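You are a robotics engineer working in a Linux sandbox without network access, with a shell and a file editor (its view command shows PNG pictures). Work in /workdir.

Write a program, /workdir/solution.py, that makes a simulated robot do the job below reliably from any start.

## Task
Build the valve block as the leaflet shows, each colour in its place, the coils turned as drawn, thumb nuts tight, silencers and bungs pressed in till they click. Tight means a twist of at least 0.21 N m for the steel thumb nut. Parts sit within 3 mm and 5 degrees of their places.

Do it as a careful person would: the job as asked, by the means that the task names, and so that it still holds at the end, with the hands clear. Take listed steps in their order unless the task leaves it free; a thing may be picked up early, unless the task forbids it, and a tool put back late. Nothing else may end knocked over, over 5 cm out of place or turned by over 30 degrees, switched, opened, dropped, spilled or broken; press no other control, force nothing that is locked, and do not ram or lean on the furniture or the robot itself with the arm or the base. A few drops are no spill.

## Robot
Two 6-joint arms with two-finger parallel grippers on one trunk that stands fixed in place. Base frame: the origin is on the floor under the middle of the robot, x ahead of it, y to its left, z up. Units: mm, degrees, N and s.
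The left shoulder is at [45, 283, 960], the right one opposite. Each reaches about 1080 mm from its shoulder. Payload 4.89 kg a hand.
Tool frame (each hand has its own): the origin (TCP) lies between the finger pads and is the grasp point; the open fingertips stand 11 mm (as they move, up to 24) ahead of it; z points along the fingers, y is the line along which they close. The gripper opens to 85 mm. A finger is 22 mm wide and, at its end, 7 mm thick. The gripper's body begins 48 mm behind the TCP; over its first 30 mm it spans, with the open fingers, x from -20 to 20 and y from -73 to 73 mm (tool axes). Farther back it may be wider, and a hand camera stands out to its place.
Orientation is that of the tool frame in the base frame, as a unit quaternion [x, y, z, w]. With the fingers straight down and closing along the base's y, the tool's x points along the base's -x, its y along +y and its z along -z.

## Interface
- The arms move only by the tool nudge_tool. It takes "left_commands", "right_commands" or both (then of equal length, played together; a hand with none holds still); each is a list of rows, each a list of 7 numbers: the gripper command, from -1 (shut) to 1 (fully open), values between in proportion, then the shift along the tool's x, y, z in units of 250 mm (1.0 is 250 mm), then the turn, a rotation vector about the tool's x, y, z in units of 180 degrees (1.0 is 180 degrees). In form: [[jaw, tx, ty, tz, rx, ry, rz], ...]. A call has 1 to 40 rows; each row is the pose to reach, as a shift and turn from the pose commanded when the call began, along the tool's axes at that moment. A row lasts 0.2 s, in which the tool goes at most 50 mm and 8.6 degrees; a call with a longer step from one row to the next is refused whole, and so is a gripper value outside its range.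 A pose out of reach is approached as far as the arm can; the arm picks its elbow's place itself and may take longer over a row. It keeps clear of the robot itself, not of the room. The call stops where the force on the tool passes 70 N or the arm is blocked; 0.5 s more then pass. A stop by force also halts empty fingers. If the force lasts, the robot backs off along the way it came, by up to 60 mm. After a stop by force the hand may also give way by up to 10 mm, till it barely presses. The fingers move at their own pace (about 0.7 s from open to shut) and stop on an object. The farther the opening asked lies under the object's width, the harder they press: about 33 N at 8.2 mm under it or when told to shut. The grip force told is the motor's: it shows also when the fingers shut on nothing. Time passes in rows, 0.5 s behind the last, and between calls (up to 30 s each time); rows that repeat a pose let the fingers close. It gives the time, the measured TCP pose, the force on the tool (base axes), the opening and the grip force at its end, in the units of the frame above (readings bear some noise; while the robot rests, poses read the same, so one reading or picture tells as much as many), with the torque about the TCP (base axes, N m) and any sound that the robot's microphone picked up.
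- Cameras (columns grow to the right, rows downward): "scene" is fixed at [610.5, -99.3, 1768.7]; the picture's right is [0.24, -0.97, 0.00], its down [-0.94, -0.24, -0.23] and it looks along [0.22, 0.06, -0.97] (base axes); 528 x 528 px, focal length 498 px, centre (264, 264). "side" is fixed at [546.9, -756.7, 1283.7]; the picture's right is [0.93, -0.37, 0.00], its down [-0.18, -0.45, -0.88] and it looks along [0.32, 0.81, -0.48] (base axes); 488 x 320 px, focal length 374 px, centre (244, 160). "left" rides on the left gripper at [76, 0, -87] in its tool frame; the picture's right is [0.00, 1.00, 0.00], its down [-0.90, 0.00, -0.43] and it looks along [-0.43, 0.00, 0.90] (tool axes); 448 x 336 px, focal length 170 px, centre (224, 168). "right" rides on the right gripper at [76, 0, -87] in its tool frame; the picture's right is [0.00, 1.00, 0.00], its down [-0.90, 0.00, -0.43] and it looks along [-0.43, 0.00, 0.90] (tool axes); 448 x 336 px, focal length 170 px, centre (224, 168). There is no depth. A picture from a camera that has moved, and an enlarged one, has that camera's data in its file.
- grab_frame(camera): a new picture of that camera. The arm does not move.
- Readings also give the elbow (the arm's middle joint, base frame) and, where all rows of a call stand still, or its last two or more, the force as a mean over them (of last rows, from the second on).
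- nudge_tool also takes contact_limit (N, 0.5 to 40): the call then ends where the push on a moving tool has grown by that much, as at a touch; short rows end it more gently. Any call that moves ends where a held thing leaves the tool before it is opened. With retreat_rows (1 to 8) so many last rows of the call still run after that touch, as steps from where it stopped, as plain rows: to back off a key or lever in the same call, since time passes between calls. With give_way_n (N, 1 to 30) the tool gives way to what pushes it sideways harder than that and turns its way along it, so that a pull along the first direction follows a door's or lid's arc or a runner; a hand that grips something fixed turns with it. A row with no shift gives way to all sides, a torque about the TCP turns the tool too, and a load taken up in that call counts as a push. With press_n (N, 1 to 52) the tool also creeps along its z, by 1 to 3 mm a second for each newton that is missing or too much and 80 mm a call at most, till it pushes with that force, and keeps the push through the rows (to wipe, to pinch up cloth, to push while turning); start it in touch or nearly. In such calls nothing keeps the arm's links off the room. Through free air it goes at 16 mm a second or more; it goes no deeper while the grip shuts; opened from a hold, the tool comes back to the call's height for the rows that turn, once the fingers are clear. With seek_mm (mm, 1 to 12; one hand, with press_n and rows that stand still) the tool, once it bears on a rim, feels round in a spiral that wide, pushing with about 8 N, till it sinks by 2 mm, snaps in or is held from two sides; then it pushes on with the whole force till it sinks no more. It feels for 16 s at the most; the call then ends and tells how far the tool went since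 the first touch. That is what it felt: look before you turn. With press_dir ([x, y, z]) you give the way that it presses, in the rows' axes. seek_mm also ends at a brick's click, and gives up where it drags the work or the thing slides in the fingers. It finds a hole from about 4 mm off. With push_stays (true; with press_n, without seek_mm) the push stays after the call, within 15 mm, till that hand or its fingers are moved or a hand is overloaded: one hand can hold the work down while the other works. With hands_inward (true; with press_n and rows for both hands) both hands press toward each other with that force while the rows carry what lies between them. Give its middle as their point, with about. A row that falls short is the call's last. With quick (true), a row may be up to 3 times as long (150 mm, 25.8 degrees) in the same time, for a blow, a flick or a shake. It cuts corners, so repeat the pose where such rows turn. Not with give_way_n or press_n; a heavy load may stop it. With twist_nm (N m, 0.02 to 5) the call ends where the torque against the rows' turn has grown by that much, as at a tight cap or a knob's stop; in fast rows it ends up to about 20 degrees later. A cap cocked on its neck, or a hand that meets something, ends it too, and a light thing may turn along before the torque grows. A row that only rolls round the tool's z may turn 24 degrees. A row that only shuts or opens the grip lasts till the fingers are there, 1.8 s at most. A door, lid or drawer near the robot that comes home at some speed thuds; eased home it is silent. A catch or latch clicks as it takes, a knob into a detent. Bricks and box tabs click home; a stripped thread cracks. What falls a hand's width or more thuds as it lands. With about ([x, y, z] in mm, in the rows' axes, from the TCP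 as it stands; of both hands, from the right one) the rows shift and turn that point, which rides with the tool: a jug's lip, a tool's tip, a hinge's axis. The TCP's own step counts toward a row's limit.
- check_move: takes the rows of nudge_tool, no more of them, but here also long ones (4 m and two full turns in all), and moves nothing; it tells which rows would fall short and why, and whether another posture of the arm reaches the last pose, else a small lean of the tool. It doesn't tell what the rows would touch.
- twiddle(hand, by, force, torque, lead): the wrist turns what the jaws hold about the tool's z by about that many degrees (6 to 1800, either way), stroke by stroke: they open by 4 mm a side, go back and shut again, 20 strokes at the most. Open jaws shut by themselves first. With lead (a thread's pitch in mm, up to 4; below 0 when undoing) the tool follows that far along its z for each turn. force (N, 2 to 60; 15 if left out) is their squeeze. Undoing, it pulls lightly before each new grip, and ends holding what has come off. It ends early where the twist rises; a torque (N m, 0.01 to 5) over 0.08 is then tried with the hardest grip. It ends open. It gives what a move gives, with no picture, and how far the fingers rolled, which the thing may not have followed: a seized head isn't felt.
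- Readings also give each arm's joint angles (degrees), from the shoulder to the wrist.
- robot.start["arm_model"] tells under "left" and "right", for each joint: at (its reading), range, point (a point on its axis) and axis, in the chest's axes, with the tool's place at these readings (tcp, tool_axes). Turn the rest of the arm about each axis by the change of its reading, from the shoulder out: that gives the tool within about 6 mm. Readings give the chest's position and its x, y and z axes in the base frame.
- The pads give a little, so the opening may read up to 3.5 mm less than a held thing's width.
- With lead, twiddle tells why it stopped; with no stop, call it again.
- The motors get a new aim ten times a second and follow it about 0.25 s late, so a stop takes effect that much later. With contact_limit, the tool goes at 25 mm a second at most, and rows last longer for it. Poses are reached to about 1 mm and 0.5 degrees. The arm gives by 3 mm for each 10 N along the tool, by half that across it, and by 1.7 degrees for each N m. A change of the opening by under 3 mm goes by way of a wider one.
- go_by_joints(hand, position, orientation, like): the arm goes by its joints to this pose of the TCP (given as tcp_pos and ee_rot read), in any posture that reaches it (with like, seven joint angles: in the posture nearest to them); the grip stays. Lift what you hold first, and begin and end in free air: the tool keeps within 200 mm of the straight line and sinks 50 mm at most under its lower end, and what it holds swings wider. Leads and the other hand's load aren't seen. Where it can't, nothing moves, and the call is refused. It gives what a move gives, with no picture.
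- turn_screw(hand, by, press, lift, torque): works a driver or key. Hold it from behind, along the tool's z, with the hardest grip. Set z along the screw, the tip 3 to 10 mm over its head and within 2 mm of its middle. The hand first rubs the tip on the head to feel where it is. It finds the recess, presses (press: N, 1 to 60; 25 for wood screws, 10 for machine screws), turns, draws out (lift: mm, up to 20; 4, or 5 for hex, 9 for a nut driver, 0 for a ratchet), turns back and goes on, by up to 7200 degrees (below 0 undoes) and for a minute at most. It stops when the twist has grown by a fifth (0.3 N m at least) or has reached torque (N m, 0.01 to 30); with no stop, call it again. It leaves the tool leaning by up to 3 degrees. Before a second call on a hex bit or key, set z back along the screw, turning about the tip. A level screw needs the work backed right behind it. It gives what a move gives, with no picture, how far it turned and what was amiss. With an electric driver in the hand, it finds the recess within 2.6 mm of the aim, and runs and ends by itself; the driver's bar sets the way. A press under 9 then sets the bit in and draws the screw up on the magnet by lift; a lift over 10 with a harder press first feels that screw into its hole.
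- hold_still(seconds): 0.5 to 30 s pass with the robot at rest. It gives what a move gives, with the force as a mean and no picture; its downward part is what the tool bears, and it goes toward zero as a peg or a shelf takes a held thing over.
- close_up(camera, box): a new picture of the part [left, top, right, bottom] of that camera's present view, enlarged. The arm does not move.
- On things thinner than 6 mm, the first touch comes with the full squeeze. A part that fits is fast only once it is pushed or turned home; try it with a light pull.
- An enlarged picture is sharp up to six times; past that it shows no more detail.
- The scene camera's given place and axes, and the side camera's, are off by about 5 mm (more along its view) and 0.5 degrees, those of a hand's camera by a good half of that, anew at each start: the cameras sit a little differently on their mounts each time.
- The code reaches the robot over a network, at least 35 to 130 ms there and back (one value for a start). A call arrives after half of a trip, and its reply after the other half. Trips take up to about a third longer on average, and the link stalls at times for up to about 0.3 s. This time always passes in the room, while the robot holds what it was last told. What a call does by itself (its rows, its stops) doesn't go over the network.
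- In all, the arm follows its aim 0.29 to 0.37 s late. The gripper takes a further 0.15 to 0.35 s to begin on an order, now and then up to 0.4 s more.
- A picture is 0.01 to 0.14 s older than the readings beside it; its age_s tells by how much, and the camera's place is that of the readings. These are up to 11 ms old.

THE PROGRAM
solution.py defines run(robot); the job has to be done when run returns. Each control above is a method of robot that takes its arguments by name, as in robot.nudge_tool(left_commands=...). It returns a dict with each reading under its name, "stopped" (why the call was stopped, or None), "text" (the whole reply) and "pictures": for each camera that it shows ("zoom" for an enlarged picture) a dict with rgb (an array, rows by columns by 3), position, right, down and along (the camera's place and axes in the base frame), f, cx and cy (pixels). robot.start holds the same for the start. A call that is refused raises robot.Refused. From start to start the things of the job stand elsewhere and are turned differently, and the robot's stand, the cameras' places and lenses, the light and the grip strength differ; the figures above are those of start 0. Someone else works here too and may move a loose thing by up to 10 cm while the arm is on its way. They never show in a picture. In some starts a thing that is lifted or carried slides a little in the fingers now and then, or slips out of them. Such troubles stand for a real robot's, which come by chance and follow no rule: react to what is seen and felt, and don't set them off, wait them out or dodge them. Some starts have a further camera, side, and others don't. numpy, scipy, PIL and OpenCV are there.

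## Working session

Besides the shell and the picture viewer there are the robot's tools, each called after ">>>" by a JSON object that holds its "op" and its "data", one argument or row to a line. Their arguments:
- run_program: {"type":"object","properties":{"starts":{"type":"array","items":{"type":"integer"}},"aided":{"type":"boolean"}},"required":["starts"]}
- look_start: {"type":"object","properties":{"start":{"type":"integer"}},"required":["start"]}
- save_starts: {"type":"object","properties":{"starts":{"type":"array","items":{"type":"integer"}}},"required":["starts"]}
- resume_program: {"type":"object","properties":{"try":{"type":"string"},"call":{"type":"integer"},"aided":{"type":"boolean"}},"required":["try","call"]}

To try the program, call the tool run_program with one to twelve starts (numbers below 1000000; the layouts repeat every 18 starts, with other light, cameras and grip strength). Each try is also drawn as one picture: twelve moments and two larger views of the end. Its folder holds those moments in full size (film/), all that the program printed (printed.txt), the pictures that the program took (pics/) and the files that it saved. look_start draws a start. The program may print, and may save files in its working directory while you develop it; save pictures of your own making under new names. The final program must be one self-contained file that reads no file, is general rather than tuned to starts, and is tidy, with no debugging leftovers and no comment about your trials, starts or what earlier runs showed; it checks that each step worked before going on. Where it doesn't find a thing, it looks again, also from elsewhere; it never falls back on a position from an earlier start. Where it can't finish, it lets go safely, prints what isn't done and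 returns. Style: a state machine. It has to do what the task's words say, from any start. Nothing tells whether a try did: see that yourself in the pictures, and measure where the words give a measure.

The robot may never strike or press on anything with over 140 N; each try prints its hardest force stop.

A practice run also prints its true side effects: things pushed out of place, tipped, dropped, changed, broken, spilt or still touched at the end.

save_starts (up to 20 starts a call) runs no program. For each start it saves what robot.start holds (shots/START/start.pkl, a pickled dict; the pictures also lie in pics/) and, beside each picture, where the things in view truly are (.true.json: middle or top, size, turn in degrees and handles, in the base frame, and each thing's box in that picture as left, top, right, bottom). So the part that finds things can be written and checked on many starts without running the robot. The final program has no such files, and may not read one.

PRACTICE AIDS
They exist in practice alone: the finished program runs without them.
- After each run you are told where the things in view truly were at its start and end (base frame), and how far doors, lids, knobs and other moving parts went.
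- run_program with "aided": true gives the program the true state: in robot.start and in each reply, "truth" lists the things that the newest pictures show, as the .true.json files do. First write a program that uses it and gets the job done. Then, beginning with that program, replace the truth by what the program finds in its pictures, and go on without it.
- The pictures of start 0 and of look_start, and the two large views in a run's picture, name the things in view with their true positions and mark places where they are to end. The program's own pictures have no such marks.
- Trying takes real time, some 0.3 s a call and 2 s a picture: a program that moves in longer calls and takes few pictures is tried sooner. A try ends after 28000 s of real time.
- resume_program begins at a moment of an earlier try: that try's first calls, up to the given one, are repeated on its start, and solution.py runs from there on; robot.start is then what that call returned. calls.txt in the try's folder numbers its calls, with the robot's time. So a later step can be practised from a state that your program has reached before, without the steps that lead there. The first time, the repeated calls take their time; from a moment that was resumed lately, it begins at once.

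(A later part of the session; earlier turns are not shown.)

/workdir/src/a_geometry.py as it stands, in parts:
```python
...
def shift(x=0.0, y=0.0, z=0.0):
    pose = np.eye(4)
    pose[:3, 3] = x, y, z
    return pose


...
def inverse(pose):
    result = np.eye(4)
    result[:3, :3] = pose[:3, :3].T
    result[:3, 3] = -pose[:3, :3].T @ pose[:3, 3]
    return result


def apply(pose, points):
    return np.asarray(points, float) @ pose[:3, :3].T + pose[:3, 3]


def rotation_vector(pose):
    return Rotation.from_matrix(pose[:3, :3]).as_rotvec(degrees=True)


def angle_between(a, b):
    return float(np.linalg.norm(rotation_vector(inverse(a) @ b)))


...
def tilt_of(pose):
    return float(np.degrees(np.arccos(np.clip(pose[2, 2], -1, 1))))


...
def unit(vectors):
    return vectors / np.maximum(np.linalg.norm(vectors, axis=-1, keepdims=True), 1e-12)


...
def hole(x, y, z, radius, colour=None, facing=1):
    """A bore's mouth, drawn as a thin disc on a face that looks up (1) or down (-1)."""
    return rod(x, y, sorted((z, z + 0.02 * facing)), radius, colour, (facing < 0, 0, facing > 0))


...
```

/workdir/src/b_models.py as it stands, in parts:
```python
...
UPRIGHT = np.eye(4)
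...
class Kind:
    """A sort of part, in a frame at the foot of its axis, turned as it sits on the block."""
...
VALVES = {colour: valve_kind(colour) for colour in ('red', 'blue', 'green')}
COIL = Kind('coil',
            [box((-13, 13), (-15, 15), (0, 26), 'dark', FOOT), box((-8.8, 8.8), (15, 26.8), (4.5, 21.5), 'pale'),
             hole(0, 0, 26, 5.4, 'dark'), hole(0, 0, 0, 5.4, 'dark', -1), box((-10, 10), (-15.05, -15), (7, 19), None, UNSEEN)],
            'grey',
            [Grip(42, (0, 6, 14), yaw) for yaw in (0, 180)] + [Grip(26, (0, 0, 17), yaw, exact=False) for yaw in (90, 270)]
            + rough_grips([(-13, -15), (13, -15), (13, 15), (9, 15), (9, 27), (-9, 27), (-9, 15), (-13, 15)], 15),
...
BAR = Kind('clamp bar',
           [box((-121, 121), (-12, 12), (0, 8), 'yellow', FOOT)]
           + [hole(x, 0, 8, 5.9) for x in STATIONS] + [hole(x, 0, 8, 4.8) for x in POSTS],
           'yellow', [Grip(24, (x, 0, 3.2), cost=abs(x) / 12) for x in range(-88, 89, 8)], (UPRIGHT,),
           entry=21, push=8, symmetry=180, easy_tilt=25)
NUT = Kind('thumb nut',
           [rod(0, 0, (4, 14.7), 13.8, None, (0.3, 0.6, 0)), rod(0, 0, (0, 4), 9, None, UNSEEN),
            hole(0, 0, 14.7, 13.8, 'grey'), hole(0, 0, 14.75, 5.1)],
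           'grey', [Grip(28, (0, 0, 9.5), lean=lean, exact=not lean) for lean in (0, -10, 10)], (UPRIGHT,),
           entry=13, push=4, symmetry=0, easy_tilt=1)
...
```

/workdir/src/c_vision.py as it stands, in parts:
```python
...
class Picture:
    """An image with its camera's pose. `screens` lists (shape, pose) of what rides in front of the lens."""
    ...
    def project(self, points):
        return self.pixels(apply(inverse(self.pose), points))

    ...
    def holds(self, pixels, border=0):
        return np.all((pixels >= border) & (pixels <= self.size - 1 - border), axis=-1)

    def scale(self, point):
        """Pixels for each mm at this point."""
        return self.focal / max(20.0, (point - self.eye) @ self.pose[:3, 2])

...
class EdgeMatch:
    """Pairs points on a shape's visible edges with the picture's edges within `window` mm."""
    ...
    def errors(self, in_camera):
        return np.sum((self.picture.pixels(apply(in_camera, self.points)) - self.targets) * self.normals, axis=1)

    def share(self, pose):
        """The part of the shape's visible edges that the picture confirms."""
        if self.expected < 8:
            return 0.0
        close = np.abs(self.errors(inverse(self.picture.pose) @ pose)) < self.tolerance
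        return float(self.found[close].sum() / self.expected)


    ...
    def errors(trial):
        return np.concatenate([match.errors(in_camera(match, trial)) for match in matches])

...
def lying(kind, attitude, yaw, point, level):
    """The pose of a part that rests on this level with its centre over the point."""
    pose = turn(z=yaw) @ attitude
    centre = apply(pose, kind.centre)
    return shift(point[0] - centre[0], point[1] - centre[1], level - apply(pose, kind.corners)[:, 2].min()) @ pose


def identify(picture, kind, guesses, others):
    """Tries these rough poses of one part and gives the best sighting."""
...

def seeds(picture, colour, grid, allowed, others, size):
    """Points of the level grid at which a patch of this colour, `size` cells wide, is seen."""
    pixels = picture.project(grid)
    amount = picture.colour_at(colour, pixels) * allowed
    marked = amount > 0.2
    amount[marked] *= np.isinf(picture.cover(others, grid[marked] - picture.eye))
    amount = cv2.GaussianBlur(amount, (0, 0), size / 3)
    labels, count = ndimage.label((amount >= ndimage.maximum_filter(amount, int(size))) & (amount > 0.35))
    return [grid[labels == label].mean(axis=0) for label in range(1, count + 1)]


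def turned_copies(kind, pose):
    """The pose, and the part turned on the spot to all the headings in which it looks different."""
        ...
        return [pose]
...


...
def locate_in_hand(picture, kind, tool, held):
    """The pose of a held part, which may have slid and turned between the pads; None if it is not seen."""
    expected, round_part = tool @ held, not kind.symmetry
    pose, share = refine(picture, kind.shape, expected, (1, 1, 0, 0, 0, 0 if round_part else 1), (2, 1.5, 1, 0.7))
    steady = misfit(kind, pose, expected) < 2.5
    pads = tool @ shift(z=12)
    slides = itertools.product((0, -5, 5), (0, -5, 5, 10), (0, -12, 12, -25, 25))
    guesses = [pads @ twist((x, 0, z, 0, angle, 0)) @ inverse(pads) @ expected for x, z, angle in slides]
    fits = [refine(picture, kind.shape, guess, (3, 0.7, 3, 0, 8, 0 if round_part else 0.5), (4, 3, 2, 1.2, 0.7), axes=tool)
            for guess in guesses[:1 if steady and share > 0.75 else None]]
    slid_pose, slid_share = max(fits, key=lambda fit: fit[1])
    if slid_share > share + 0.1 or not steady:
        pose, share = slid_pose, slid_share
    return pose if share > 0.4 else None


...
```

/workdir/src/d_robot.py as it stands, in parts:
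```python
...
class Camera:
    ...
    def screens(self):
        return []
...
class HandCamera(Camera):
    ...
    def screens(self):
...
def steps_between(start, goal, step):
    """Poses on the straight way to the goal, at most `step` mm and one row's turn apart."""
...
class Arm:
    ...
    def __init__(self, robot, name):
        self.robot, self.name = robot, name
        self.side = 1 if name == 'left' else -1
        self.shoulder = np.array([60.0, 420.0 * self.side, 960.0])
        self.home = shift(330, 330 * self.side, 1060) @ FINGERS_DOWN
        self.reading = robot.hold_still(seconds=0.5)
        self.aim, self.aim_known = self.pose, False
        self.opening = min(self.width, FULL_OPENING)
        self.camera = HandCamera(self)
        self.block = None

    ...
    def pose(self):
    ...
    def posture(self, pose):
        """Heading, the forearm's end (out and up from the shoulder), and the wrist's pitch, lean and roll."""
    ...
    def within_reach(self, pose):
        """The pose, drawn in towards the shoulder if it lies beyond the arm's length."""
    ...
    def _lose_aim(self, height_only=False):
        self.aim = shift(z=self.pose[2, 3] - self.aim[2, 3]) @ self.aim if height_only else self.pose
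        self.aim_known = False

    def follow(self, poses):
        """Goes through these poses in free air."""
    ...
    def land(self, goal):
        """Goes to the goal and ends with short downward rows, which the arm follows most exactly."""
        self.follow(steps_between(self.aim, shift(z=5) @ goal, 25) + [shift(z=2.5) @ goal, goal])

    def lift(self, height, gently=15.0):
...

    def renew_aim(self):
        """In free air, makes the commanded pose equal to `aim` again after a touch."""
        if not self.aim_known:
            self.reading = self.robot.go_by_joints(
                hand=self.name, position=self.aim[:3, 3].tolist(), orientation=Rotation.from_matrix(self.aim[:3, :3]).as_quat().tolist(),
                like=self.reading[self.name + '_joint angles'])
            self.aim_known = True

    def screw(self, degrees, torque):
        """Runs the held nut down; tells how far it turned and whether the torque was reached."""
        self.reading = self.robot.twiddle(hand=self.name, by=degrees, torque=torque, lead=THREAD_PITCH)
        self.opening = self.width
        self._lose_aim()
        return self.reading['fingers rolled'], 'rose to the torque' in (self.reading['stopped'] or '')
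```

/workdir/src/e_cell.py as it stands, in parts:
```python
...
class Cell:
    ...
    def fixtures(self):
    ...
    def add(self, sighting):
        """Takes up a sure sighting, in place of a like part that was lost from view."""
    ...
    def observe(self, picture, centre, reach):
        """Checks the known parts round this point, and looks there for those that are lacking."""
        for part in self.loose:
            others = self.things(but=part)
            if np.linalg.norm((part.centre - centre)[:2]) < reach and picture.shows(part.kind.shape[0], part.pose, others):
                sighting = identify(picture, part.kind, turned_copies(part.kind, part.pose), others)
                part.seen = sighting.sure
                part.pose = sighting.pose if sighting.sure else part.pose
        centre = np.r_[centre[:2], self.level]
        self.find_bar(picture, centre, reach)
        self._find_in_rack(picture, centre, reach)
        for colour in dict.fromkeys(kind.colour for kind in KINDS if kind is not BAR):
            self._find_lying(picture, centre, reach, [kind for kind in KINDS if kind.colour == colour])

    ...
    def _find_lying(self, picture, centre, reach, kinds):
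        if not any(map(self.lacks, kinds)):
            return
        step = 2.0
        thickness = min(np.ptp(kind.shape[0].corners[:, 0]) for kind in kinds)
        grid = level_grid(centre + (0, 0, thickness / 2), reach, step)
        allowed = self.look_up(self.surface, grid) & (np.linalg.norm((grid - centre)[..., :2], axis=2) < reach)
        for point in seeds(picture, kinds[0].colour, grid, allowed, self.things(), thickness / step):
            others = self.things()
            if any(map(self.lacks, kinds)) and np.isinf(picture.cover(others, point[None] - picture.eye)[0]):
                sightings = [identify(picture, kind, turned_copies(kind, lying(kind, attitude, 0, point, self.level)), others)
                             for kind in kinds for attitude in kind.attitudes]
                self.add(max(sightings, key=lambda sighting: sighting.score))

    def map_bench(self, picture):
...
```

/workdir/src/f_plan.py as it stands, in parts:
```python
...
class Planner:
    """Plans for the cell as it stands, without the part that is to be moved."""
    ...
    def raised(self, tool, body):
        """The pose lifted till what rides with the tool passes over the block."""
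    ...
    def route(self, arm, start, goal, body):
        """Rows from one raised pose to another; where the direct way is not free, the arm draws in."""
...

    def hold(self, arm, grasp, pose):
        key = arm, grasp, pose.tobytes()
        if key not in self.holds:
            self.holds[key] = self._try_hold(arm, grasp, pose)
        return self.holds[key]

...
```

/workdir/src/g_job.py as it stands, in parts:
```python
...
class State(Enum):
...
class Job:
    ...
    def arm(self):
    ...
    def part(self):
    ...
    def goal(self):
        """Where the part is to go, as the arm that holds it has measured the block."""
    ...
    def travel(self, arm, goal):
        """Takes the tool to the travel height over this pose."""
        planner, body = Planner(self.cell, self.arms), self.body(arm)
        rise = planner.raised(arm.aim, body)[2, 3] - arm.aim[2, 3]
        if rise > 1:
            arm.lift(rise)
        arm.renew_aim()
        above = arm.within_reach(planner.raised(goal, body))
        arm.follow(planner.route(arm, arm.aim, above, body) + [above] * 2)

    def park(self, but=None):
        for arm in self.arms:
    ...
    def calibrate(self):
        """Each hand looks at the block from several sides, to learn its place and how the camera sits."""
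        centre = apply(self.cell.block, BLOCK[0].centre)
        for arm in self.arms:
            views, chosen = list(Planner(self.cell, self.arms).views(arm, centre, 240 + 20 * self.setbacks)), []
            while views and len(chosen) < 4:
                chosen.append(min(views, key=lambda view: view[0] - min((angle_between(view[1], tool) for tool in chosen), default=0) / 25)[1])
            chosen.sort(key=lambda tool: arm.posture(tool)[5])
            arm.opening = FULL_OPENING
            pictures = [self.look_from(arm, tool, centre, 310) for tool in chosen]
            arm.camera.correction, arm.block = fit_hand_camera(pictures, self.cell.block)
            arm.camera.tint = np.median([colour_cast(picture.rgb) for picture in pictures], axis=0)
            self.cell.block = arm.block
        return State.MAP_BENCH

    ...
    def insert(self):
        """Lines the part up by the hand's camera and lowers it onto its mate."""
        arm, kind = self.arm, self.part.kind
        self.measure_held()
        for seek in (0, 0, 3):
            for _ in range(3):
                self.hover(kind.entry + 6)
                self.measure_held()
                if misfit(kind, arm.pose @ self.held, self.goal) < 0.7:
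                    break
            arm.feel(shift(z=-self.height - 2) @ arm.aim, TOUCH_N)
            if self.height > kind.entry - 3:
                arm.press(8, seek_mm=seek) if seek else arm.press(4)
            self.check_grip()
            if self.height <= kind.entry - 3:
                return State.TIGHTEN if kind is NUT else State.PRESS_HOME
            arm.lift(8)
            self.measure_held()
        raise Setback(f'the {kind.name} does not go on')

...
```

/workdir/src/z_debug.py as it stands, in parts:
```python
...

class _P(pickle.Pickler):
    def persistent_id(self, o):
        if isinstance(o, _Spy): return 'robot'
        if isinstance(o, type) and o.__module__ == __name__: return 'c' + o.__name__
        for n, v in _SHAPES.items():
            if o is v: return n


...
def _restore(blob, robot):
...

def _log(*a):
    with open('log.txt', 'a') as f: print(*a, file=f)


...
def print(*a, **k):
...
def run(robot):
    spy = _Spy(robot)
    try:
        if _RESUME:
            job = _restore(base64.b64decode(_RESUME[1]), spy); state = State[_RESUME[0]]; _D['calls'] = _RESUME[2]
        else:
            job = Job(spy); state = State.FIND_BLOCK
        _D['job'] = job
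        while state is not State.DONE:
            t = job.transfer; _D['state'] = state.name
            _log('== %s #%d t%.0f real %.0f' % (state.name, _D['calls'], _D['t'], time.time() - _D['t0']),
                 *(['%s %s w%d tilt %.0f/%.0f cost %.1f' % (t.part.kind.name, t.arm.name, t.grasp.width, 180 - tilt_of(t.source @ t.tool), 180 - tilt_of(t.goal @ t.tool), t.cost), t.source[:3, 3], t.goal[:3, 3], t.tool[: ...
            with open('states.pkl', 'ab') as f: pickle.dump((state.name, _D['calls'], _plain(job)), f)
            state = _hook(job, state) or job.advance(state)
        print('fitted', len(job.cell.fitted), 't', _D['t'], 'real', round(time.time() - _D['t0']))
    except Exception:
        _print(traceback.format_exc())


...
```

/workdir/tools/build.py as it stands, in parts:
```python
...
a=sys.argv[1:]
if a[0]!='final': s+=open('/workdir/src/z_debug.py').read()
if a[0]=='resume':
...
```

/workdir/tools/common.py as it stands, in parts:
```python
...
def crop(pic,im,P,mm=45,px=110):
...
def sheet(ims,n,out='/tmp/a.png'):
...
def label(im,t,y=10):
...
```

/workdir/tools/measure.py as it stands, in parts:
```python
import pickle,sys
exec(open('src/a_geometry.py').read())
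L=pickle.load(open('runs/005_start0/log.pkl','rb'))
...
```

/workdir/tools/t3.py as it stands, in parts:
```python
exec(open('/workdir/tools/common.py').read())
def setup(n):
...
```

View /workdir/start0/pics/000_scene.png

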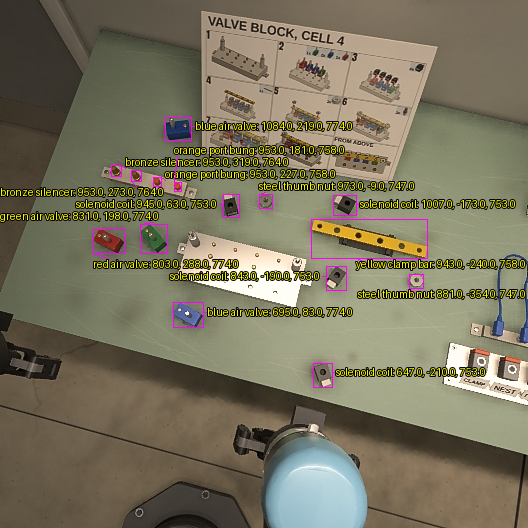

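```bash
cd /workdir; sed -n '1,/== APPROACH/p' runs/010_start7/log.txt | grep -v "see " | cut -c1-260; cat > /tmp/a.py <<'E'
exec(open('/workdir/tools/common.py').read())
exec(open('/workdir/src/z_debug.py').read().split('def _log')[0].replace("class _P(","class _Spy: pass\nclass _P("))
for run in ('010_start7','010_start0','010_start14','010_start12'):
  f=open(f'/workdir/runs/{run}/pics.pkl','rb')
  try:
    while 1:
        p=pickle.load(f)
        if p['job'] and p['cam'] in('left','right'):
            j=_restore(p['job'],None); a=[a for a in j.arms if a.name==p['cam']][0]
            print(run,p['n'],a.name,p['state'],a.pose[:3,3]-a.aim[:3,3],rotation_vector(a.pose@inverse(a.aim)).round(2).tolist(),a.posture(a.aim))
  except EOFError: pass
E
python /tmp/a.py
```

```text
   #1 hold_ r 0 t1 [558.8, -45.3, 1027.8] F [-0.8, -0.3, 0.2] w 85.1  
   #2 pic left
   #3 hold_ r 0 t2 [558.7, -45.3, 1027.8] F [0.1, 0.6, 0.1] w 85.1  
   #4 pic right
   #5 pic scene
   #6 pic side
== FIND_BLOCK #6 t2 real 4
   #7 nudge l 8 t5 [329.4, 329.7, 1059.7] F [-0.2, 0.5, -0.4] w 85.0  
   #8 nudge r 11 t8 [329.2, -330.6, 1059.1] F [-0.4, -0.3, 0.4] w 85.1  
   #9 pic scene
   #10 pic scene
   #11 pic scene
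== CALIBRATE #11 t8 real 20
   #12 go_by l 0 t14 [329.5, 329.8, 1059.8] F [0.5, 0.6, 0.0] w 85.0  
   #13 nudge l 20 t19 [740.3, 189.9, 899.6] F [0.1, -0.1, 0.5] w 85.0  
   #14 nudge l 4 t20 [778.4, 161.7, 884.7] F [1.6, -0.4, 0.9] w 85.0  
   #15 pic left
   #16 nudge l 13 t24 [748.4, 178.3, 883.8] F [0.1, -0.2, -0.4] w 85.0  
   #17 pic left
   #18 nudge l 14 t28 [726.8, 151.5, 884.7] F [0.8, -0.3, 0.3] w 85.0  
   #19 pic left
   #20 nudge l 16 t32 [758.5, 125.0, 884.7] F [-0.2, 0.1, -0.8] w 85.0  
   #21 pic left
      cam [-0.84, 3.35, 1.97, 0.11, -0.12, -0.05] block [749.53, 189.85, 740.0, 0.0, 0.0, 0.28]
   #22 nudge l 20 t37 [330.7, 329.5, 1058.6] F [-1.0, 0.2, -0.4] w 85.0  
   #23 nudge l 2 t38 [331.0, 329.5, 1058.7] F [-0.2, -0.6, 0.5] w 85.0  
   #24 go_by r 0 t39 [330.2, -329.6, 1059.7] F [-1.0, -0.3, 0.2] w 85.1  
   #25 nudge r 20 t44 [716.3, 15.9, 913.5] F [-0.4, 0.5, -0.2] w 85.1  
   #26 nudge r 6 t46 [756.6, 133.2, 885.3] F [-0.7, -0.1, 0.8] w 85.1  
   #27 pic right
   #28 nudge r 19 t51 [728.0, 142.6, 884.4] F [0.2, 0.2, 0.4] w 85.1  
   #29 pic right
   #30 nudge r 19 t55 [765.9, 82.6, 880.8] F [-0.2, -0.7, -0.8] w 85.1  
   #31 pic right
   #32 nudge r 19 t60 [734.7, 151.7, 886.0] F [0.4, -0.3, -0.1] w 85.1  
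   #33 pic right
      cam [0.37, -1.07, -4.28, 0.37, -0.14, 0.09] block [749.94, 190.27, 740.43, 0.0, 0.0, -0.07]
== MAP_BENCH #33 t60 real 64
   #34 nudge r 20 t66 [485.1, -276.8, 1008.4] F [-0.7, -0.2, -0.6] w 85.1  
   #35 nudge r 10 t68 [330.1, -330.2, 1058.7] F [0.4, 0.8, 0.1] w 85.1  
   #36 pic scene
   #37 pic side
   #38 pic scene
   #39 pic scene
== SURVEY #39 t68 real 81
   #40 pic scene
   #41 pic scene
   #42 pic scene
   #43 pic scene
== CHOOSE #43 t68 real 95
== APPROACH #43 t68 real 101 red valve left w28 tilt 0/0 cost 6.6 [669.  336.1 740.4] [541.  143.8 740.4] [-0.  -7.  28.8]
010_start7 15 left CALIBRATE [-0.8  0.6  0.2] [0.11, 0.02, 0.04] [  -9.7  652.6  166.5    0.     0.  -150.3]
010_start7 17 left CALIBRATE [-0.4 -0.3 -0.7] [0.01, -0.16, -0.02] [ -8.7 617.5 166.5  -0.   -0.  -71.3]
010_start7 19 left CALIBRATE [ 0.6 -0.2  0.2] [0.11, -0.23, -0.23] [-11.2 605.6 166.5  -0.    0.   11.2]
010_start7 21 left CALIBRATE [0.2 0.2 0.2] [-0.01, 0.16, -0.1] [-12.7 646.2 166.5   0.    0.  112.7]
010_start7 27 right CALIBRATE [-0.2 -0.1 -0.7] [0.11, 0.06, -0.02] [  24.5  743.3  144.3   -5.2   19.3 -105.4]
010_start7 29 right CALIBRATE [ 0.1  0.2 -0.1] [0.11, 0.02, 0.04] [ 31.3 762.8 166.5  -0.    0.  -11.3]
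010_start7 31 right CALIBRATE [ 0.2 -0.2  0.2] [0.21, -0.14, -0.22] [ 21.1 723.7 141.   -4.   19.6  78.2]
010_start7 33 right CALIBRATE [-0.2 -0.   0. ] [0.13, 0.08, -0.09] [ 34.6 716.3 124.7 -16.7 -11.2 147. ]
010_start7 46 left APPROACH [ 0.1 -0.4  0.1] [-0.16, 0.17, -0.01] [  5.4 499.3 126.3   0.   -0.  -97.7]
010_start7 61 left APPROACH [-0.   0.1  0.5] [-0.1, 0.06, -0.1] [-16.6 435.5 123.3  -0.   -0.  -43. ]
010_start7 67 left INSERT [-0.1 -0.6  0.6] [-0.11, -0.34, -0.17] [ -9.3 550.8 175.6  -0.    0.    9.6]
010_start7 69 left INSERT [ 0.5 -0.4 -0.3] [-0.12, -0.11, -0.06] [ -9.3 550.5  92.2  -0.    0.   10. ]
010_start7 71 left INSERT [ 0.2  0.1 -0.1] [-0.12, -0.11, 0.28] [ -9.3 550.6  92.2   0.    0.    9.6]
010_start7 73 left INSERT [ 0.3 -0.3 -0.1] [-0.12, -0.12, 0.15] [ -9.3 550.5  92.2   0.    0.    9.3]
010_start7 80 left CHECK_SEAT [-0.2  0.2 -0. ] [-0.0, -0.0, 0.15] [ -9.3 550.5 123.2   0.    0.    9.3]
010_start7 87 right APPROACH [-1.1  2.8 -2.6] [-0.18, -0.04, 0.28] [ 19.2 751.2 129.6   4.    6.3 122.6]
010_start7 94 right INSERT [-2.4  1.4 -3. ] [-0.12, 0.05, 0.18] [ 34.8 765.8 159.8  -6.2  -4.3 -34.6]
010_start7 96 right INSERT [-2.7  2.  -2.9] [0.1, 0.13, 0.36] [ 34.7 765.2  75.4  -6.7  -4.7 -34.7]
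010_start7 98 right INSERT [-2.2  1.6 -2.2] [0.1, 0.13, 0.35] [ 34.7 765.5  75.4  -6.7  -4.7 -34.7]
010_start7 100 right INSERT [-2.2  1.7 -1.9] [0.1, 0.13, 0.37] [ 34.7 765.5  75.4  -6.7  -4.7 -34.7]
010_start7 104 right INSERT [-2.6  1.6 -2.2] [-0.01, 0.01, 0.36] [ 34.7 765.5  77.6  -6.7  -4.7 -34.7]
010_start7 106 right INSERT [-2.6  2.5 -1.9] [-0.01, 0.0, 0.42] [ 34.7 765.8  75.4  -6.7  -4.7 -34.7]
010_start7 108 right INSERT [-2.4  1.3 -1.8] [-0.05, 0.0, 0.37] [ 34.7 765.4  75.3  -6.7  -4.6 -34.2]
010_start7 110 right INSERT [-2.3  2.6 -1.6] [-0.01, -0.11, 0.16] [ 34.7 765.4  75.4  -6.7  -4.6 -34.5]
010_start7 114 right INSERT [-2.4  2.  -2.1] [-0.13, -0.11, 0.15] [ 34.7 765.4  78.5  -6.7  -4.6 -34.5]
010_start7 116 right INSERT [-1.5  1.8 -2.5] [-0.01, -0.11, 0.11] [ 34.7 765.   75.4  -6.7  -4.6 -34.4]
010_start7 118 right INSERT [-1.7  1.8 -1.7] [-0.01, -0.11, 0.16] [ 34.7 765.2  75.4  -6.7  -4.6 -34.5]
010_start7 120 right INSERT [-1.8  2.  -2. ] [-0.05, -0.11, 0.14] [ 34.7 765.1  75.3  -6.8  -4.6 -34. ]
010_start7 129 right CHECK_SEAT [-0.1  0.6 -0.9] [0.06, 0.13, 0.27] [ 34.7 765.1 106.6  -6.8  -4.6 -34. ]
010_start0 15 left CALIBRATE [ 1.2 -0.2  1. ] [0.23, -0.15, 0.04] [ -22.8  672.5  121.6  -18.5    7.6 -158.4]
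010_start0 17 left CALIBRATE [0.5 0.1 0.2] [0.18, 0.15, 0.02] [-18.4 746.9 166.5   0.   -0.  -81.6]
010_start0 19 left CALIBRATE [-0.  -0.4 -0.1] [0.23, 0.11, -0.11] [-20.8 731.5 166.5  -0.    0.   20.8]
010_start0 21 left CALIBRATE [-0.2  0.1  0.4] [0.09, 0.07, 0.02] [-22.  765.  166.5   0.    0.  102. ]
010_start0 27 right CALIBRATE [-0.3 -0.3 -0.7] [-0.1, 0.24, 0.14] [  21.8  763.9  166.5    0.    -0.  -101.8]
010_start0 29 right CALIBRATE [-0.1 -0.4 -0.6] [-0.0, -0.23, -0.34] [ 20.7 730.4 166.5  -0.    0.  -20.7]
010_start0 31 right CALIBRATE [ 0.4  0.5 -0.4] [0.15, 0.18, -0.18] [ 18.2 745.9 166.5   0.    0.   81.8]
010_start0 33 right CALIBRATE [-0.8  0.5  0.6] [-0.25, -0.04, 0.07] [ 22.7 671.3 121.6 -18.6  -7.6 158.6]
010_start0 51 left APPROACH [ 0.1 -1.1  0.8] [-0.25, -0.21, 0.08] [  0.3 640.7 123.1  -0.    0.  -11.6]
010_start0 57 left INSERT [ 0.   0.5 -0.3] [0.08, 0.24, -0.14] [-15.3 737.9 175.    0.    0.  105.3]
010_start0 59 left INSERT [-0.2 -0.4  0.2] [0.25, -0.08, 0.17] [-15.4 738.6  91.8   0.   -0.  106. ]
010_start0 61 left INSERT [ 0.2  0.2 -0.1] [-0.06, 0.26, -0.3] [-15.9 742.   93.3   0.5   1.7 106.4]
010_start0 68 left CHECK_SEAT [ 1.7 -0.3  0.7] [-0.14, 0.17, -0.13] [-15.9 742.  123.4   0.5   1.7 106.4]
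010_start0 73 left APPROACH [ 1.  -0.9  0.3] [-0.03, -0.23, 0.26] [-17.2 605.6 123.1  -0.    0.    2.5]
010_start0 79 left INSERT [-0.6  0.4 -0.2] [0.08, 0.24, -0.14] [-18.3 758.1 175.    0.    0.  108.3]
010_start0 81 left INSERT [-0.4  0.3  0.8] [0.25, -0.08, 0.05] [-18.4 758.8  91.8  -0.   -0.  109. ]
010_start0 83 left INSERT [-0.5  0.1  0.5] [0.25, -0.08, -0.06] [-18.4 759.2  91.8  -0.   -0.  108.6]
010_start0 90 left CHECK_SEAT [0.5 0.3 0.2] [-0.08, 0.08, -0.06] [-18.4 759.2 122.7  -0.   -0.  108.6]
010_start14 15 left CALIBRATE [-0.4  3.2 -3.2] [0.13, 0.08, -0.09] [ -36.7  780.5  125.4  -16.3   11.8 -145. ]
010_start14 18 left CALIBRATE [-0.1  0.   0.3] [0.06, -0.04, 0.17] [-17.  746.1  97.3  -5.8 -39.6 -80.9]
010_start14 21 left CALIBRATE [0.2 1.4 0.4] [-0.0, -0.17, 0.0] [-38.8 744.6 120.7 -15.8  12.4  37. ]
010_start14 23 left CALIBRATE [ 0.4 -0.7 -0.5] [-0.03, -0.08, 0.31] [-28.2 776.3 131.4 -12.7 -15.6 129.9]
010_start14 29 right CALIBRATE [-2.4 -1.  -1.3] [-0.18, -0.15, -0.14] [   7.9  654.7  166.5    0.    -0.  -107.9]
010_start14 31 right CALIBRATE [ 0.4  0.6 -0.4] [-0.11, 0.0, -0.11] [  6.1 615.4 166.5  -0.    0.   -6.1]
010_start14 33 right CALIBRATE [0.8 1.  0.4] [0.09, 0.07, -0.14] [  3.8 630.3 166.5  -0.    0.   76.2]
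010_start14 35 right CALIBRATE [1.  0.3 0. ] [0.13, 0.09, -0.17] [  5.  664.7 166.5   0.    0.  155. ]
010_start14 49 right APPROACH [-0.1  0.5  0.7] [0.25, 0.06, -0.11] [ 13.6 474.6 123.4  -0.    0.   64.9]
010_start14 55 right INSERT [ 1.3 -0.5  0.5] [-0.15, -0.06, 0.06] [ 11.6 634.6 175.1  -0.   -0.  -56.3]
010_start14 57 right INSERT [ 0.   0.7 -0.1] [-0.06, 0.18, 0.29] [ 11.9 632.6  92.7  -0.2  -0.2 -56.9]
010_start14 64 right CHECK_SEAT [-1.3 -1.3 -1.8] [-0.15, -0.03, 0.14] [ 11.9 632.6 122.9  -0.2  -0.2 -56.9]
010_start14 69 right APPROACH [-1.4  0.4 -1.3] [-0.0, 0.0, 0.0] [  1.7 523.2 123.4  -0.    0.   22.8]
010_start14 75 right INSERT [-1.7 -0.4 -0.7] [0.04, 0.11, 0.06] [  8.7 654.3 176.1  -0.   -0.  -53.4]
010_start14 77 right INSERT [ 0.   0.2 -0.5] [0.04, 0.11, -0.02] [  8.8 654.1  93.1  -0.    0.  -53.8]
010_start14 84 right CHECK_SEAT [1.5 1.3 0.2] [0.04, 0.11, -0.02] [  8.8 654.1 124.2  -0.    0.  -53.8]
010_start12 15 left CALIBRATE [ 0.9 -0.5 -1.1] [-0.11, -0.04, -0.02] [ -35.5  777.3  125.   -16.5   11.5 -146.1]
010_start12 18 left CALIBRATE [ 0.1 -0.1  0. ] [-0.0, 0.08, -0.21] [-15.8 748.5  98.9  -4.9 -39.8 -82.4]
010_start12 21 left CALIBRATE [ 0.2  0.4 -0.7] [-0.11, -0.15, -0.02] [-37.6 740.6 120.3 -16.1  12.   35.9]
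010_start12 24 left CALIBRATE [-0.4 -1.1 -0.3] [0.13, 0.05, 0.04] [-27.1 775.5 132.  -12.4 -15.8 128.8]
010_start12 30 right CALIBRATE [-0.3 -2.4 -1.2] [0.15, -0.18, 0.34] [   8.8  668.7  166.5    0.    -0.  -108.8]
010_start12 32 right CALIBRATE [ 0.3 -0.1 -0.4] [0.11, 0.11, -0.11] [  7.1 629.2 166.5  -0.    0.   -7.1]
010_start12 34 right CALIBRATE [0.4 0.1 0.8] [-0.06, 0.25, -0.3] [  4.9 643.5 166.5   0.    0.   75.1]
010_start12 36 right CALIBRATE [ 0.5  0.1 -0.7] [-0.09, 0.13, -0.17] [  6.  678.1 166.5   0.    0.  154. ]
010_start12 54 right APPROACH [-0.1  0.6 -0.4] [0.03, -0.25, -0.14] [ 12.6 739.3 122.5  -0.    0.   52.8]
010_start12 69 right APPROACH [-0.3  0.1  0.3] [0.1, 0.06, -0.02] [ 12.5 739.  122.5  -0.    0.   53.2]
010_start12 75 right INSERT [0.2 0.1 0.2] [0.0, 0.0, 0.16] [ 11.8 635.4 174.4  -0.   -0.  -56.6]
010_start12 77 right INSERT [-0.4  0.  -0.3] [0.0, 0.0, -0.19] [ 11.7 634.8  91.4  -0.   -0.  -56. ]
010_start12 79 right INSERT [ 0.6 -0.2 -0.3] [0.0, 0.0, -0.01] [ 11.6 634.8  91.4  -0.   -0.  -55.4]
010_start12 81 right INSERT [ 0.6 -0.8  0.1] [0.05, 0.05, -0.09] [ 11.7 634.9  92.6  -0.   -0.1 -56.3]
010_start12 88 right CHECK_SEAT [ 0.7  0.8 -0.5] [-0.06, 0.09, -0.09] [ 11.7 634.9 122.1  -0.   -0.1 -56.3]
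010_start12 93 right APPROACH [-0.5  0.3  0.1] [0.0, 0.0, -0.02] [ 19.8 580.5 122.5   0.   -0.  -83.6]
010_start12 99 right INSERT [-0.1 -0.3  0.9] [-0.21, 0.09, -0.2] [  8.9 654.9 174.7  -0.   -0.  -53.7]
010_start12 101 right INSERT [ 0.1 -0.3 -0.4] [-0.15, -0.06, -0.07] [  8.8 653.5  91.7   0.    0.  -53.8]
010_start12 103 right INSERT [ 0.4 -0.4 -0.5] [0.11, 0.12, 0.3] [  9.3 651.3  91.5  -0.7  -1.1 -54. ]
010_start12 105 right INSERT [ 0.6 -0.2 -0. ] [0.07, 0.02, 0.05] [  9.3 650.9  91.4  -0.7  -1.1 -53.7]
010_start12 112 right CHECK_SEAT [-0.3  0.5 -1.7] [-0.08, -0.05, -0.2] [  9.3 650.9 121.2  -0.7  -1.1 -53.7]
```

```bash
cd /workdir; python - <<'E'
import re
def sub(f,a,b,n=1):
    s=open(f).read(); assert s.count(a)>=1,(f,a); s=s.replace(a,b) if n==0 else s.replace(a,b,n); open(f,'w').write(s)
D='src/d_robot.py'; G='src/g_job.py'; E_='src/e_cell.py'; C='src/c_vision.py'; A='src/a_geometry.py'
sub(D,'''        self.aim, self.aim_known = self.pose, False
''','''        self.aim = self.pose
''')
sub(D,'''        self.aim = shift(z=self.pose[2, 3] - self.aim[2, 3]) @ self.aim if height_only else self.pose
        self.aim_known = False
''','''        self.aim = shift(z=self.pose[2, 3] - self.aim[2, 3]) @ self.aim if height_only else self.pose
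''')
sub(D,'''        self.follow(steps_between(self.aim, shift(z=5) @ goal, 25) + [shift(z=2.5) @ goal, goal])
''','''        near, last = shift(z=5) @ goal, [shift(z=2.5) @ goal, goal]
        self.follow(steps_between(self.aim, near, 25) + last)
        if np.linalg.norm(self.pose[:3, 3] - goal[:3, 3]) > 1.6 or angle_between(self.pose, goal) > 0.8:
            self.settle(self.within_reach(near))
            self.follow(last)
''')
s=open(D).read()
a=s.index('    def renew_aim'); b=s.index('    def screw')
s=s[:a]+'''    def settle(self, goal):
        """A short move in free air that sets the commanded pose outright, as rows only shift it."""
        self.reading = self.robot.go_by_joints(
            hand=self.name, position=goal[:3, 3].tolist(), orientation=Rotation.from_matrix(goal[:3, :3]).as_quat().tolist(),
            like=self.reading[self.name + '_joint angles'])
        self.aim = goal

'''+s[b:]
open(D,'w').write(s)
sub(G,'''        arm.renew_aim()
        above = arm.within_reach(planner.raised(goal, body))
        arm.follow(planner.route(arm, arm.aim, above, body) + [above] * 2)
''','''        above = arm.within_reach(planner.raised(goal, body))
        arm.follow(planner.route(arm, arm.aim, above, body))
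        arm.settle(above)
''')
sub(G,'''        arm.renew_aim()
        arm.opening''','''        arm.opening''')
sub(G,'''            views, chosen = list(Planner(self.cell, self.arms).views(arm, centre, 240 + 20 * self.setbacks)), []
            while views and len(chosen) < 4:
                chosen.append(min(views, key=lambda view: view[0] - min((angle_between(view[1], tool) for tool in chosen), default=0) / 25)[1])
            chosen.sort(key=lambda tool: arm.posture(tool)[5])
''','''            points = [centre + self.cell.block[:3, 0] * along for along in (-70, 70, 70, -70)]
            chosen = Planner(self.cell, self.arms).varied_views(arm, points, 240 + 20 * self.setbacks)
''')
sub('src/f_plan.py','''    def hold(self, arm, grasp, pose):''','''    def varied_views(self, arm, points, distance):
        """One view of each point, from sides that differ as much as they can."""
        def merit(view):
            return min((angle_between(view[1], tool) for tool in chosen), default=0) / 25 - view[0]

        chosen = []
        for point in points:
            views = list(self.views(arm, point, distance))
            chosen += [max(views, key=merit)[1]] if views else []
        return sorted(chosen, key=lambda tool: arm.posture(tool)[5])

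    def hold(self, arm, grasp, pose):''')
sub(G,"self.goal) < 0.7:","self.goal) < 1:")
E
grep -n "coil" runs/010_start12/log.txt | head -20; grep -n "held" runs/010_start12/log.txt runs/010_start0/log.txt
```

```text
55:      see coil [ 886.3 -207.4  739.6] 44.5 tilt 0  0.88 0.59 True
56:      see coil [ 877.3 -216.5  752.6] 45.1 tilt 90  0.89 0.59 True
57:      see coil [ 895.3 -198.8  752.6] 43.7 tilt 90  0.88 0.66 True
58:      see coil [ 889.7 -217.6  766.4] 44.4 tilt 90  0.73 0.68 True
60:      see coil [ 967.5 -139.8  739.6] -20.9 tilt 0  0.96 0.88 True
61:      see coil [ 955.1 -135.2  752.6] -20.8 tilt 90  0.92 0.77 True
62:      see coil [ 979.7 -144.4  752.6] -20.0 tilt 90  0.91 0.75 True
63:      see coil [ 958.7 -153.7  766.4] -19.7 tilt 90  0.79 0.77 True
73:      see coil [ 895.3 -198.7  752.6] 43.8 tilt 90  0.88 0.63 True
74:      see coil [ 967.5 -139.9  739.6] -20.3 tilt 0  0.95 0.84 True
88:      see coil [ 886.2 -495.9  739.6] -150.7 tilt 0  0.97 0.81 True
89:      see coil [ 897.4 -489.5  752.6] -150.9 tilt 90  0.96 0.72 True
90:      see coil [ 874.6 -502.1  752.6] -151.0 tilt 90  0.96 0.74 True
91:      see coil [ 876.3 -483.2  766.4] -150.8 tilt 90  0.83 0.81 True
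93:      see coil [ 824.9 -412.6  739.6] 22.5 tilt 0  0.95 0.65 True
94:      see coil [ 812.6 -417.1  752.6] 21.8 tilt 90  0.96 0.59 True
95:      see coil [ 836.7 -407.4  752.6] 21.4 tilt 90  0.96 0.67 True
96:      see coil [ 817.4 -400.3  766.4] -158.7 tilt 90  0.82 0.80 True
101:      see coil [ 886.2 -495.8  739.6] -151.7 tilt 0  0.95 0.78 True
139:      see coil [ 895.4 -198.8  752.6] 43.9 tilt 90  0.87 0.67 True
runs/010_start12/log.txt:128:   #58 nudge r 8 t107 [850.3, -108.8, 876.5] F [1.1, -0.1, -0.2] w 0.0  ['stopped in row 8 (right hand): the held thing left the tool; the commanded pose is now the measured one']
runs/010_start12/log.txt:129:>>> CARRY: the right arm stopped short: stopped in row 8 (right hand): the held thing left the tool; the commanded pose is now the measured one
runs/010_start12/log.txt:162:      held [-0.8  1.   0.   0.   0.  -0.5] share 0.80 off goal [-0.7  1.1 97.2  0.   0.  -0.3]
runs/010_start12/log.txt:166:      held [-0.2  0.2  0.   0.   0.  -0.6] share 0.75 off goal [-0.4 -0.1 13.7  0.   0.  -0.8]
runs/010_start12/log.txt:170:      held [ 0.5 -0.5 -1.2 -0.   0.1  0.8] share 0.82 off goal [ 1.  -0.2 12.5 -0.   0.1  0.8]
runs/010_start12/log.txt:174:      held [-0.2  0.1 -0.  -0.  -0.   0.2] share 0.83 off goal [ 0.7 -0.1 14.1 -0.   0.1  0.2]
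runs/010_start12/log.txt:206:      held [ 0.7  1.2  0.   0.  -0.   0.1] share 0.79 off goal [ 0.8  0.7 97.9 -0.2 -0.1 -0.1]
runs/010_start12/log.txt:210:      held [ 0.3 -0.5 -1.1  0.   1.3 -0.3] share 0.85 off goal [ 0.6 -0.7 12.5 -0.   1.1 -0.3]
runs/010_start12/log.txt:214:      held [ 0.3  0.2  0.   0.   0.  -0.2] share 0.85 off goal [ 0.8  0.2 13.5 -0.   0.2  0.1]
runs/010_start12/log.txt:218:      held [ 0.  0.  0. -0.  0.  0.] share 0.85 off goal [ 0.5  0.4 14.   0.   0.1  0.1]
runs/010_start0/log.txt:133:      held [-1.2 -0.2 -0.   0.   0.  -0.7] share 0.80 off goal [-1.7 -0.2 96.9 -0.2  0.1 -0.8]
runs/010_start0/log.txt:137:      held [-0.   0.  -0.8  0.  -1.8  0.2] share 0.88 off goal [ 0.2 -0.2 13.4  0.1 -1.5  0.3]
runs/010_start0/log.txt:141:      held [-0.2  0.   0.   0.  -0.   0.3] share 0.85 off goal [-0.3  0.1 13.8 -0.3 -0.1  0. ]
runs/010_start0/log.txt:173:      held [-1.1 -0.2 -0.   0.   0.  -0.6] share 0.87 off goal [-1.5 -0.9 97.  -0.2  0.1 -0.8]
runs/010_start0/log.txt:177:      held [-0.3 -0.3 -0.  -0.   0.   0.4] share 0.86 off goal [-0.7 -0.7 14.8  0.1  0.2  0.4]
runs/010_start0/log.txt:181:      held [ 0.2  0.2  0.   0.  -0.  -0.1] share 0.89 off goal [ 0.1 -0.3 14.5  0.1  0.2 -0.2]
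```

```bash
cd /workdir; cat >> tools/common.py <<'E'
exec(open('/workdir/src/z_debug.py').read().split('def _log')[0].replace("class _P(","class _Spy: pass\nclass _P("))
np.set_printoptions(suppress=True,linewidth=200,precision=2)
def stream(run,name='pics.pkl'):
    f=open(glob.glob(f'/workdir/runs/{run}/{name}')[0],'rb')
    try:
        while 1: yield pickle.load(f)
    except EOFError: pass
def picof(p):
    j=_restore(p['job'],None); cam=[c for c in j.cameras+[a.camera for a in j.arms] if c.name==p['cam']][0]
    return j,Picture(p,cam.correction,cam.tint,cam.screens())
def getpic(run,n):
    for p in stream(run):
        if p['n']==n: return picof(p)
def getjob(run,n,state=None):
    for s,c,b in stream(run,'states.pkl'):
        if c==n and state in(None,s): return _restore(b,None)
def u8(pic,g=1): return (255*(pic.rgb/255)**g).astype(np.uint8).copy()
E
grep -n "pic" runs/010_start12/log.txt | sed -n '14,34p' | tr '\n' ' '; cat > /tmp/a.py <<'E'
exec(open('/workdir/tools/common.py').read())
ims=[]
for p in stream('010_start12'):
    if p['job'] and p['n']>40:
        j,pic=picof(p); P=np.array([886.3,-207.4,753])
        if pic.holds(pic.project(P),20): ims.append(label(crop(pic,u8(pic,.7),P,35,200),f"{p['n']} {p['cam']}"))
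sheet(ims[:10],5)
E
python /tmp/a.py
```

```text
37:   #34 pic right 39:   #36 pic right 44:   #39 pic scene 45:   #40 pic side 46:   #41 pic scene 47:   #42 pic scene 50:   #43 pic scene 65:   #44 pic scene 71:   #45 pic scene 75:   #46 pic scene 86:   #47 pic scene 98:   #48 pic scene 99:   #49 pic scene 105:   #50 pic scene 120:   #54 pic right 138:   #65 pic scene 149:   #69 pic right 160:   #75 pic right 164:   #77 pic right 168:   #79 pic right 172:   #81 pic right 
```

View /tmp/a.png

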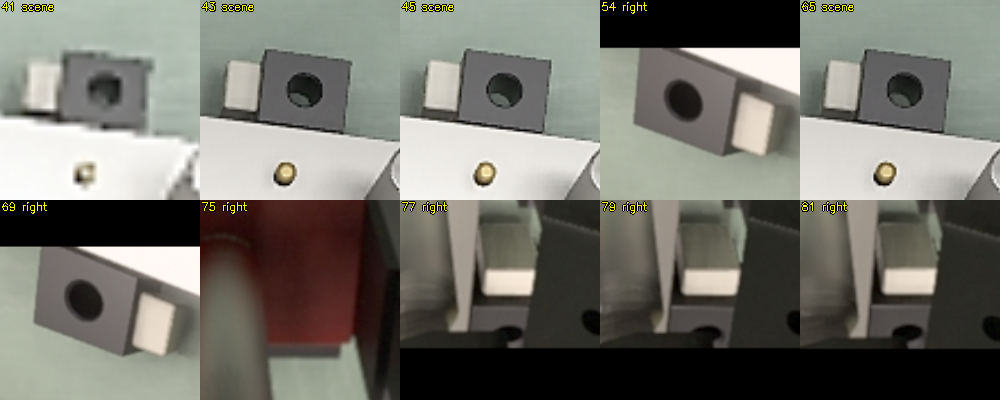

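```bash
cd /workdir; cat >> tools/common.py <<'E'
def showfit(pic,shape,pose,others=(),mm=35,px=300,window=1,g=.7):
    P=apply(pose,shape[0].centre); im=crop(pic,u8(pic,g),P,mm,px); m=EdgeMatch(pic,shape,pose,window,others)
    if m.expected<1: return im
    ok=(np.abs(m.errors(inverse(pic.pose)@pose))<m.tolerance)&(m.found>0); s=pic.scale(P)*mm*2/px
    for u,o in zip((pic.project(apply(pose,m.points))-pic.project(P))/s+px/2,ok): cv2.circle(im,tuple(np.round(u).astype(int)),1,(0,255,0) if o else (255,0,0),-1)
    return label(im,'%.2f'%m.share(pose),px-4)
E
cat > /tmp/a.py <<'E'
exec(open('/workdir/tools/common.py').read())
ims=[]
for n,P in((43,[886.3,-207.4,753]),(47,[824.9,-412.6,753])):
  j,pic=getpic('010_start12',n)
  for att in COIL.attitudes[:4]:
    s=identify(pic,COIL,turned_copies(COIL,lying(COIL,att,0,P,j.cell.level)),j.cell.fixtures())
    ims.append(showfit(pic,COIL.shape,s.pose,j.cell.fixtures()))
  print(pic.grain,pic.scale(np.array(P)))
sheet(ims,4)
E
python /tmp/a.py
```

```text
1.6 1.235325885515116
1.6 1.236859908960687
```

View /tmp/a.png

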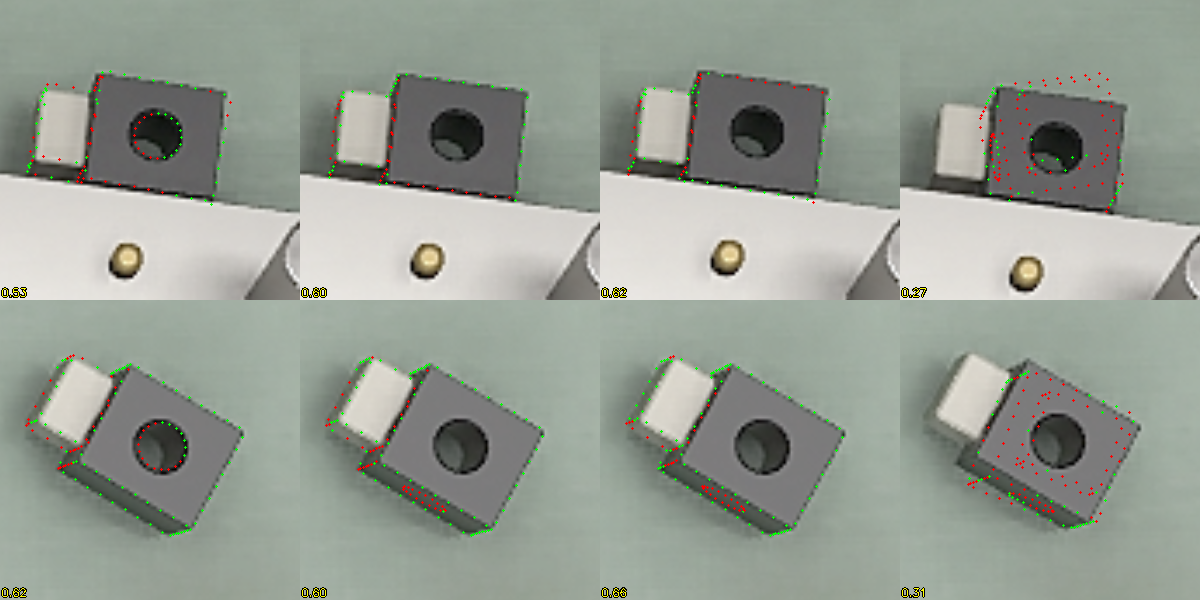

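```bash
cd /workdir; cat > tools/sub.py <<'E'
A,B,C,D,E_,F,G=['/workdir/src/'+n+'.py' for n in 'a_geometry b_models c_vision d_robot e_cell f_plan g_job'.split()]; Z='/workdir/src/z_debug.py'
def sub(f,a,b):
    s=open(f).read(); assert s.count(a)==1,(f,a,s.count(a)); open(f,'w').write(s.replace(a,b))
def between(f,a,b,new):
    s=open(f).read(); assert s.count(a)==1,(f,a,s.count(a)); i=s.index(a); j=s.index(b,i+len(a)); open(f,'w').write(s[:i]+new+s[j:])
E
python - <<'E'
exec(open('/workdir/tools/sub.py').read())
sub(C,'''def seeds(''','''def bore_evidence(picture, sighting, others):
    """A coil has the same outline on its side: above zero if its bore is seen where it would be, below if not."""
    if sighting.kind is not COIL:
        return 0.0
    match = EdgeMatch(picture, COIL_BORE, sighting.pose, 1.5, others)
    facing = unit(picture.eye - sighting.centre) @ sighting.pose[:3, 2]
    return 0.35 * facing ** 2 * (2 * match.found.sum() - match.expected) / max(match.expected, 10)


def identify_lying(picture, kinds, point, level, others):
    """Which of these parts lies at the point, and how."""
    merits = {}
    for kind, attitude in ((kind, attitude) for kind in kinds for attitude in kind.attitudes):
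        if max(merits.values(), default=0) < 1.75:
            sighting = identify(picture, kind, turned_copies(kind, lying(kind, attitude, 0, point, level)), others)
            merits[sighting] = sighting.score + bore_evidence(picture, sighting, others) + 0.05 * (attitude is UPRIGHT)
    return max(merits, key=merits.get)


def seeds(''')
sub(B,'''COIL = Kind(''','''COIL_BORE = [hole(0, 0, 26, 5.4, 'dark'), hole(0, 0, 0, 5.4, 'dark', -1)]
COIL = Kind(''')
sub(B,'''             hole(0, 0, 26, 5.4, 'dark'), hole(0, 0, 0, 5.4, 'dark', -1), box''','''             *COIL_BORE, box''')
sub(E_,'''                sightings = [identify(picture, kind, turned_copies(kind, lying(kind, attitude, 0, point, self.level)), others)
                             for kind in kinds for attitude in kind.attitudes]
                self.add(max(sightings, key=lambda sighting: sighting.score))
''','''                self.add(identify_lying(picture, kinds, point, self.level, others))
''')
sub(E_,'''                sighting = identify(picture, part.kind, turned_copies(part.kind, part.pose), others)
''','''                if apply(part.pose, part.kind.corners)[:, 2].min() < self.level + 2 and part.kind is not BAR:
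                    sighting = identify_lying(picture, [part.kind], part.centre, self.level, others)
                else:
                    sighting = identify(picture, part.kind, [part.pose], others)
''')
sub(C,'''    if slid_share > share + 0.1 or not steady:''','''    if slid_share > share + 0.18 or not steady:''')
E
cat > /tmp/a.py <<'E'
exec(open('/workdir/tools/common.py').read())
for n,P in((43,[886.3,-207.4,753]),(47,[824.9,-412.6,753]),(54,[886.3,-207.4,753])):
  j,pic=getpic('010_start12',n)
  for att in COIL.attitudes:
    s=identify(pic,COIL,turned_copies(COIL,lying(COIL,att,0,P,j.cell.level)),j.cell.fixtures())
    print(n,round(s.score,2),round(bore_evidence(pic,s,j.cell.fixtures()),2))
  t=time.time(); print(tilt_of(identify_lying(pic,[COIL,NUT],P,j.cell.level,j.cell.fixtures()).pose),time.time()-t)
E
python /tmp/a.py; cat > exp/full.py <<'E'
def _hook(job, state):
    if job.setbacks >= 4: return State.DONE
E
python tools/build.py dev exp/full.py
```

```text
43 1.47 0.24
43 1.5 -0.03
43 1.54 -0.02
43 -0.02 0.0
43 1.42 0.0
0.0 0.10438990592956543
47 1.63 0.13
47 1.55 0.0
47 1.63 0.0
47 0.14 0.0
47 1.6 0.0
0.0 0.08912277221679688
54 1.48 0.18
54 1.51 0.0
54 1.45 0.0
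54 0.11 0.01
54 0.88 -0.01
0.0 0.4963998794555664
1955 lines
```

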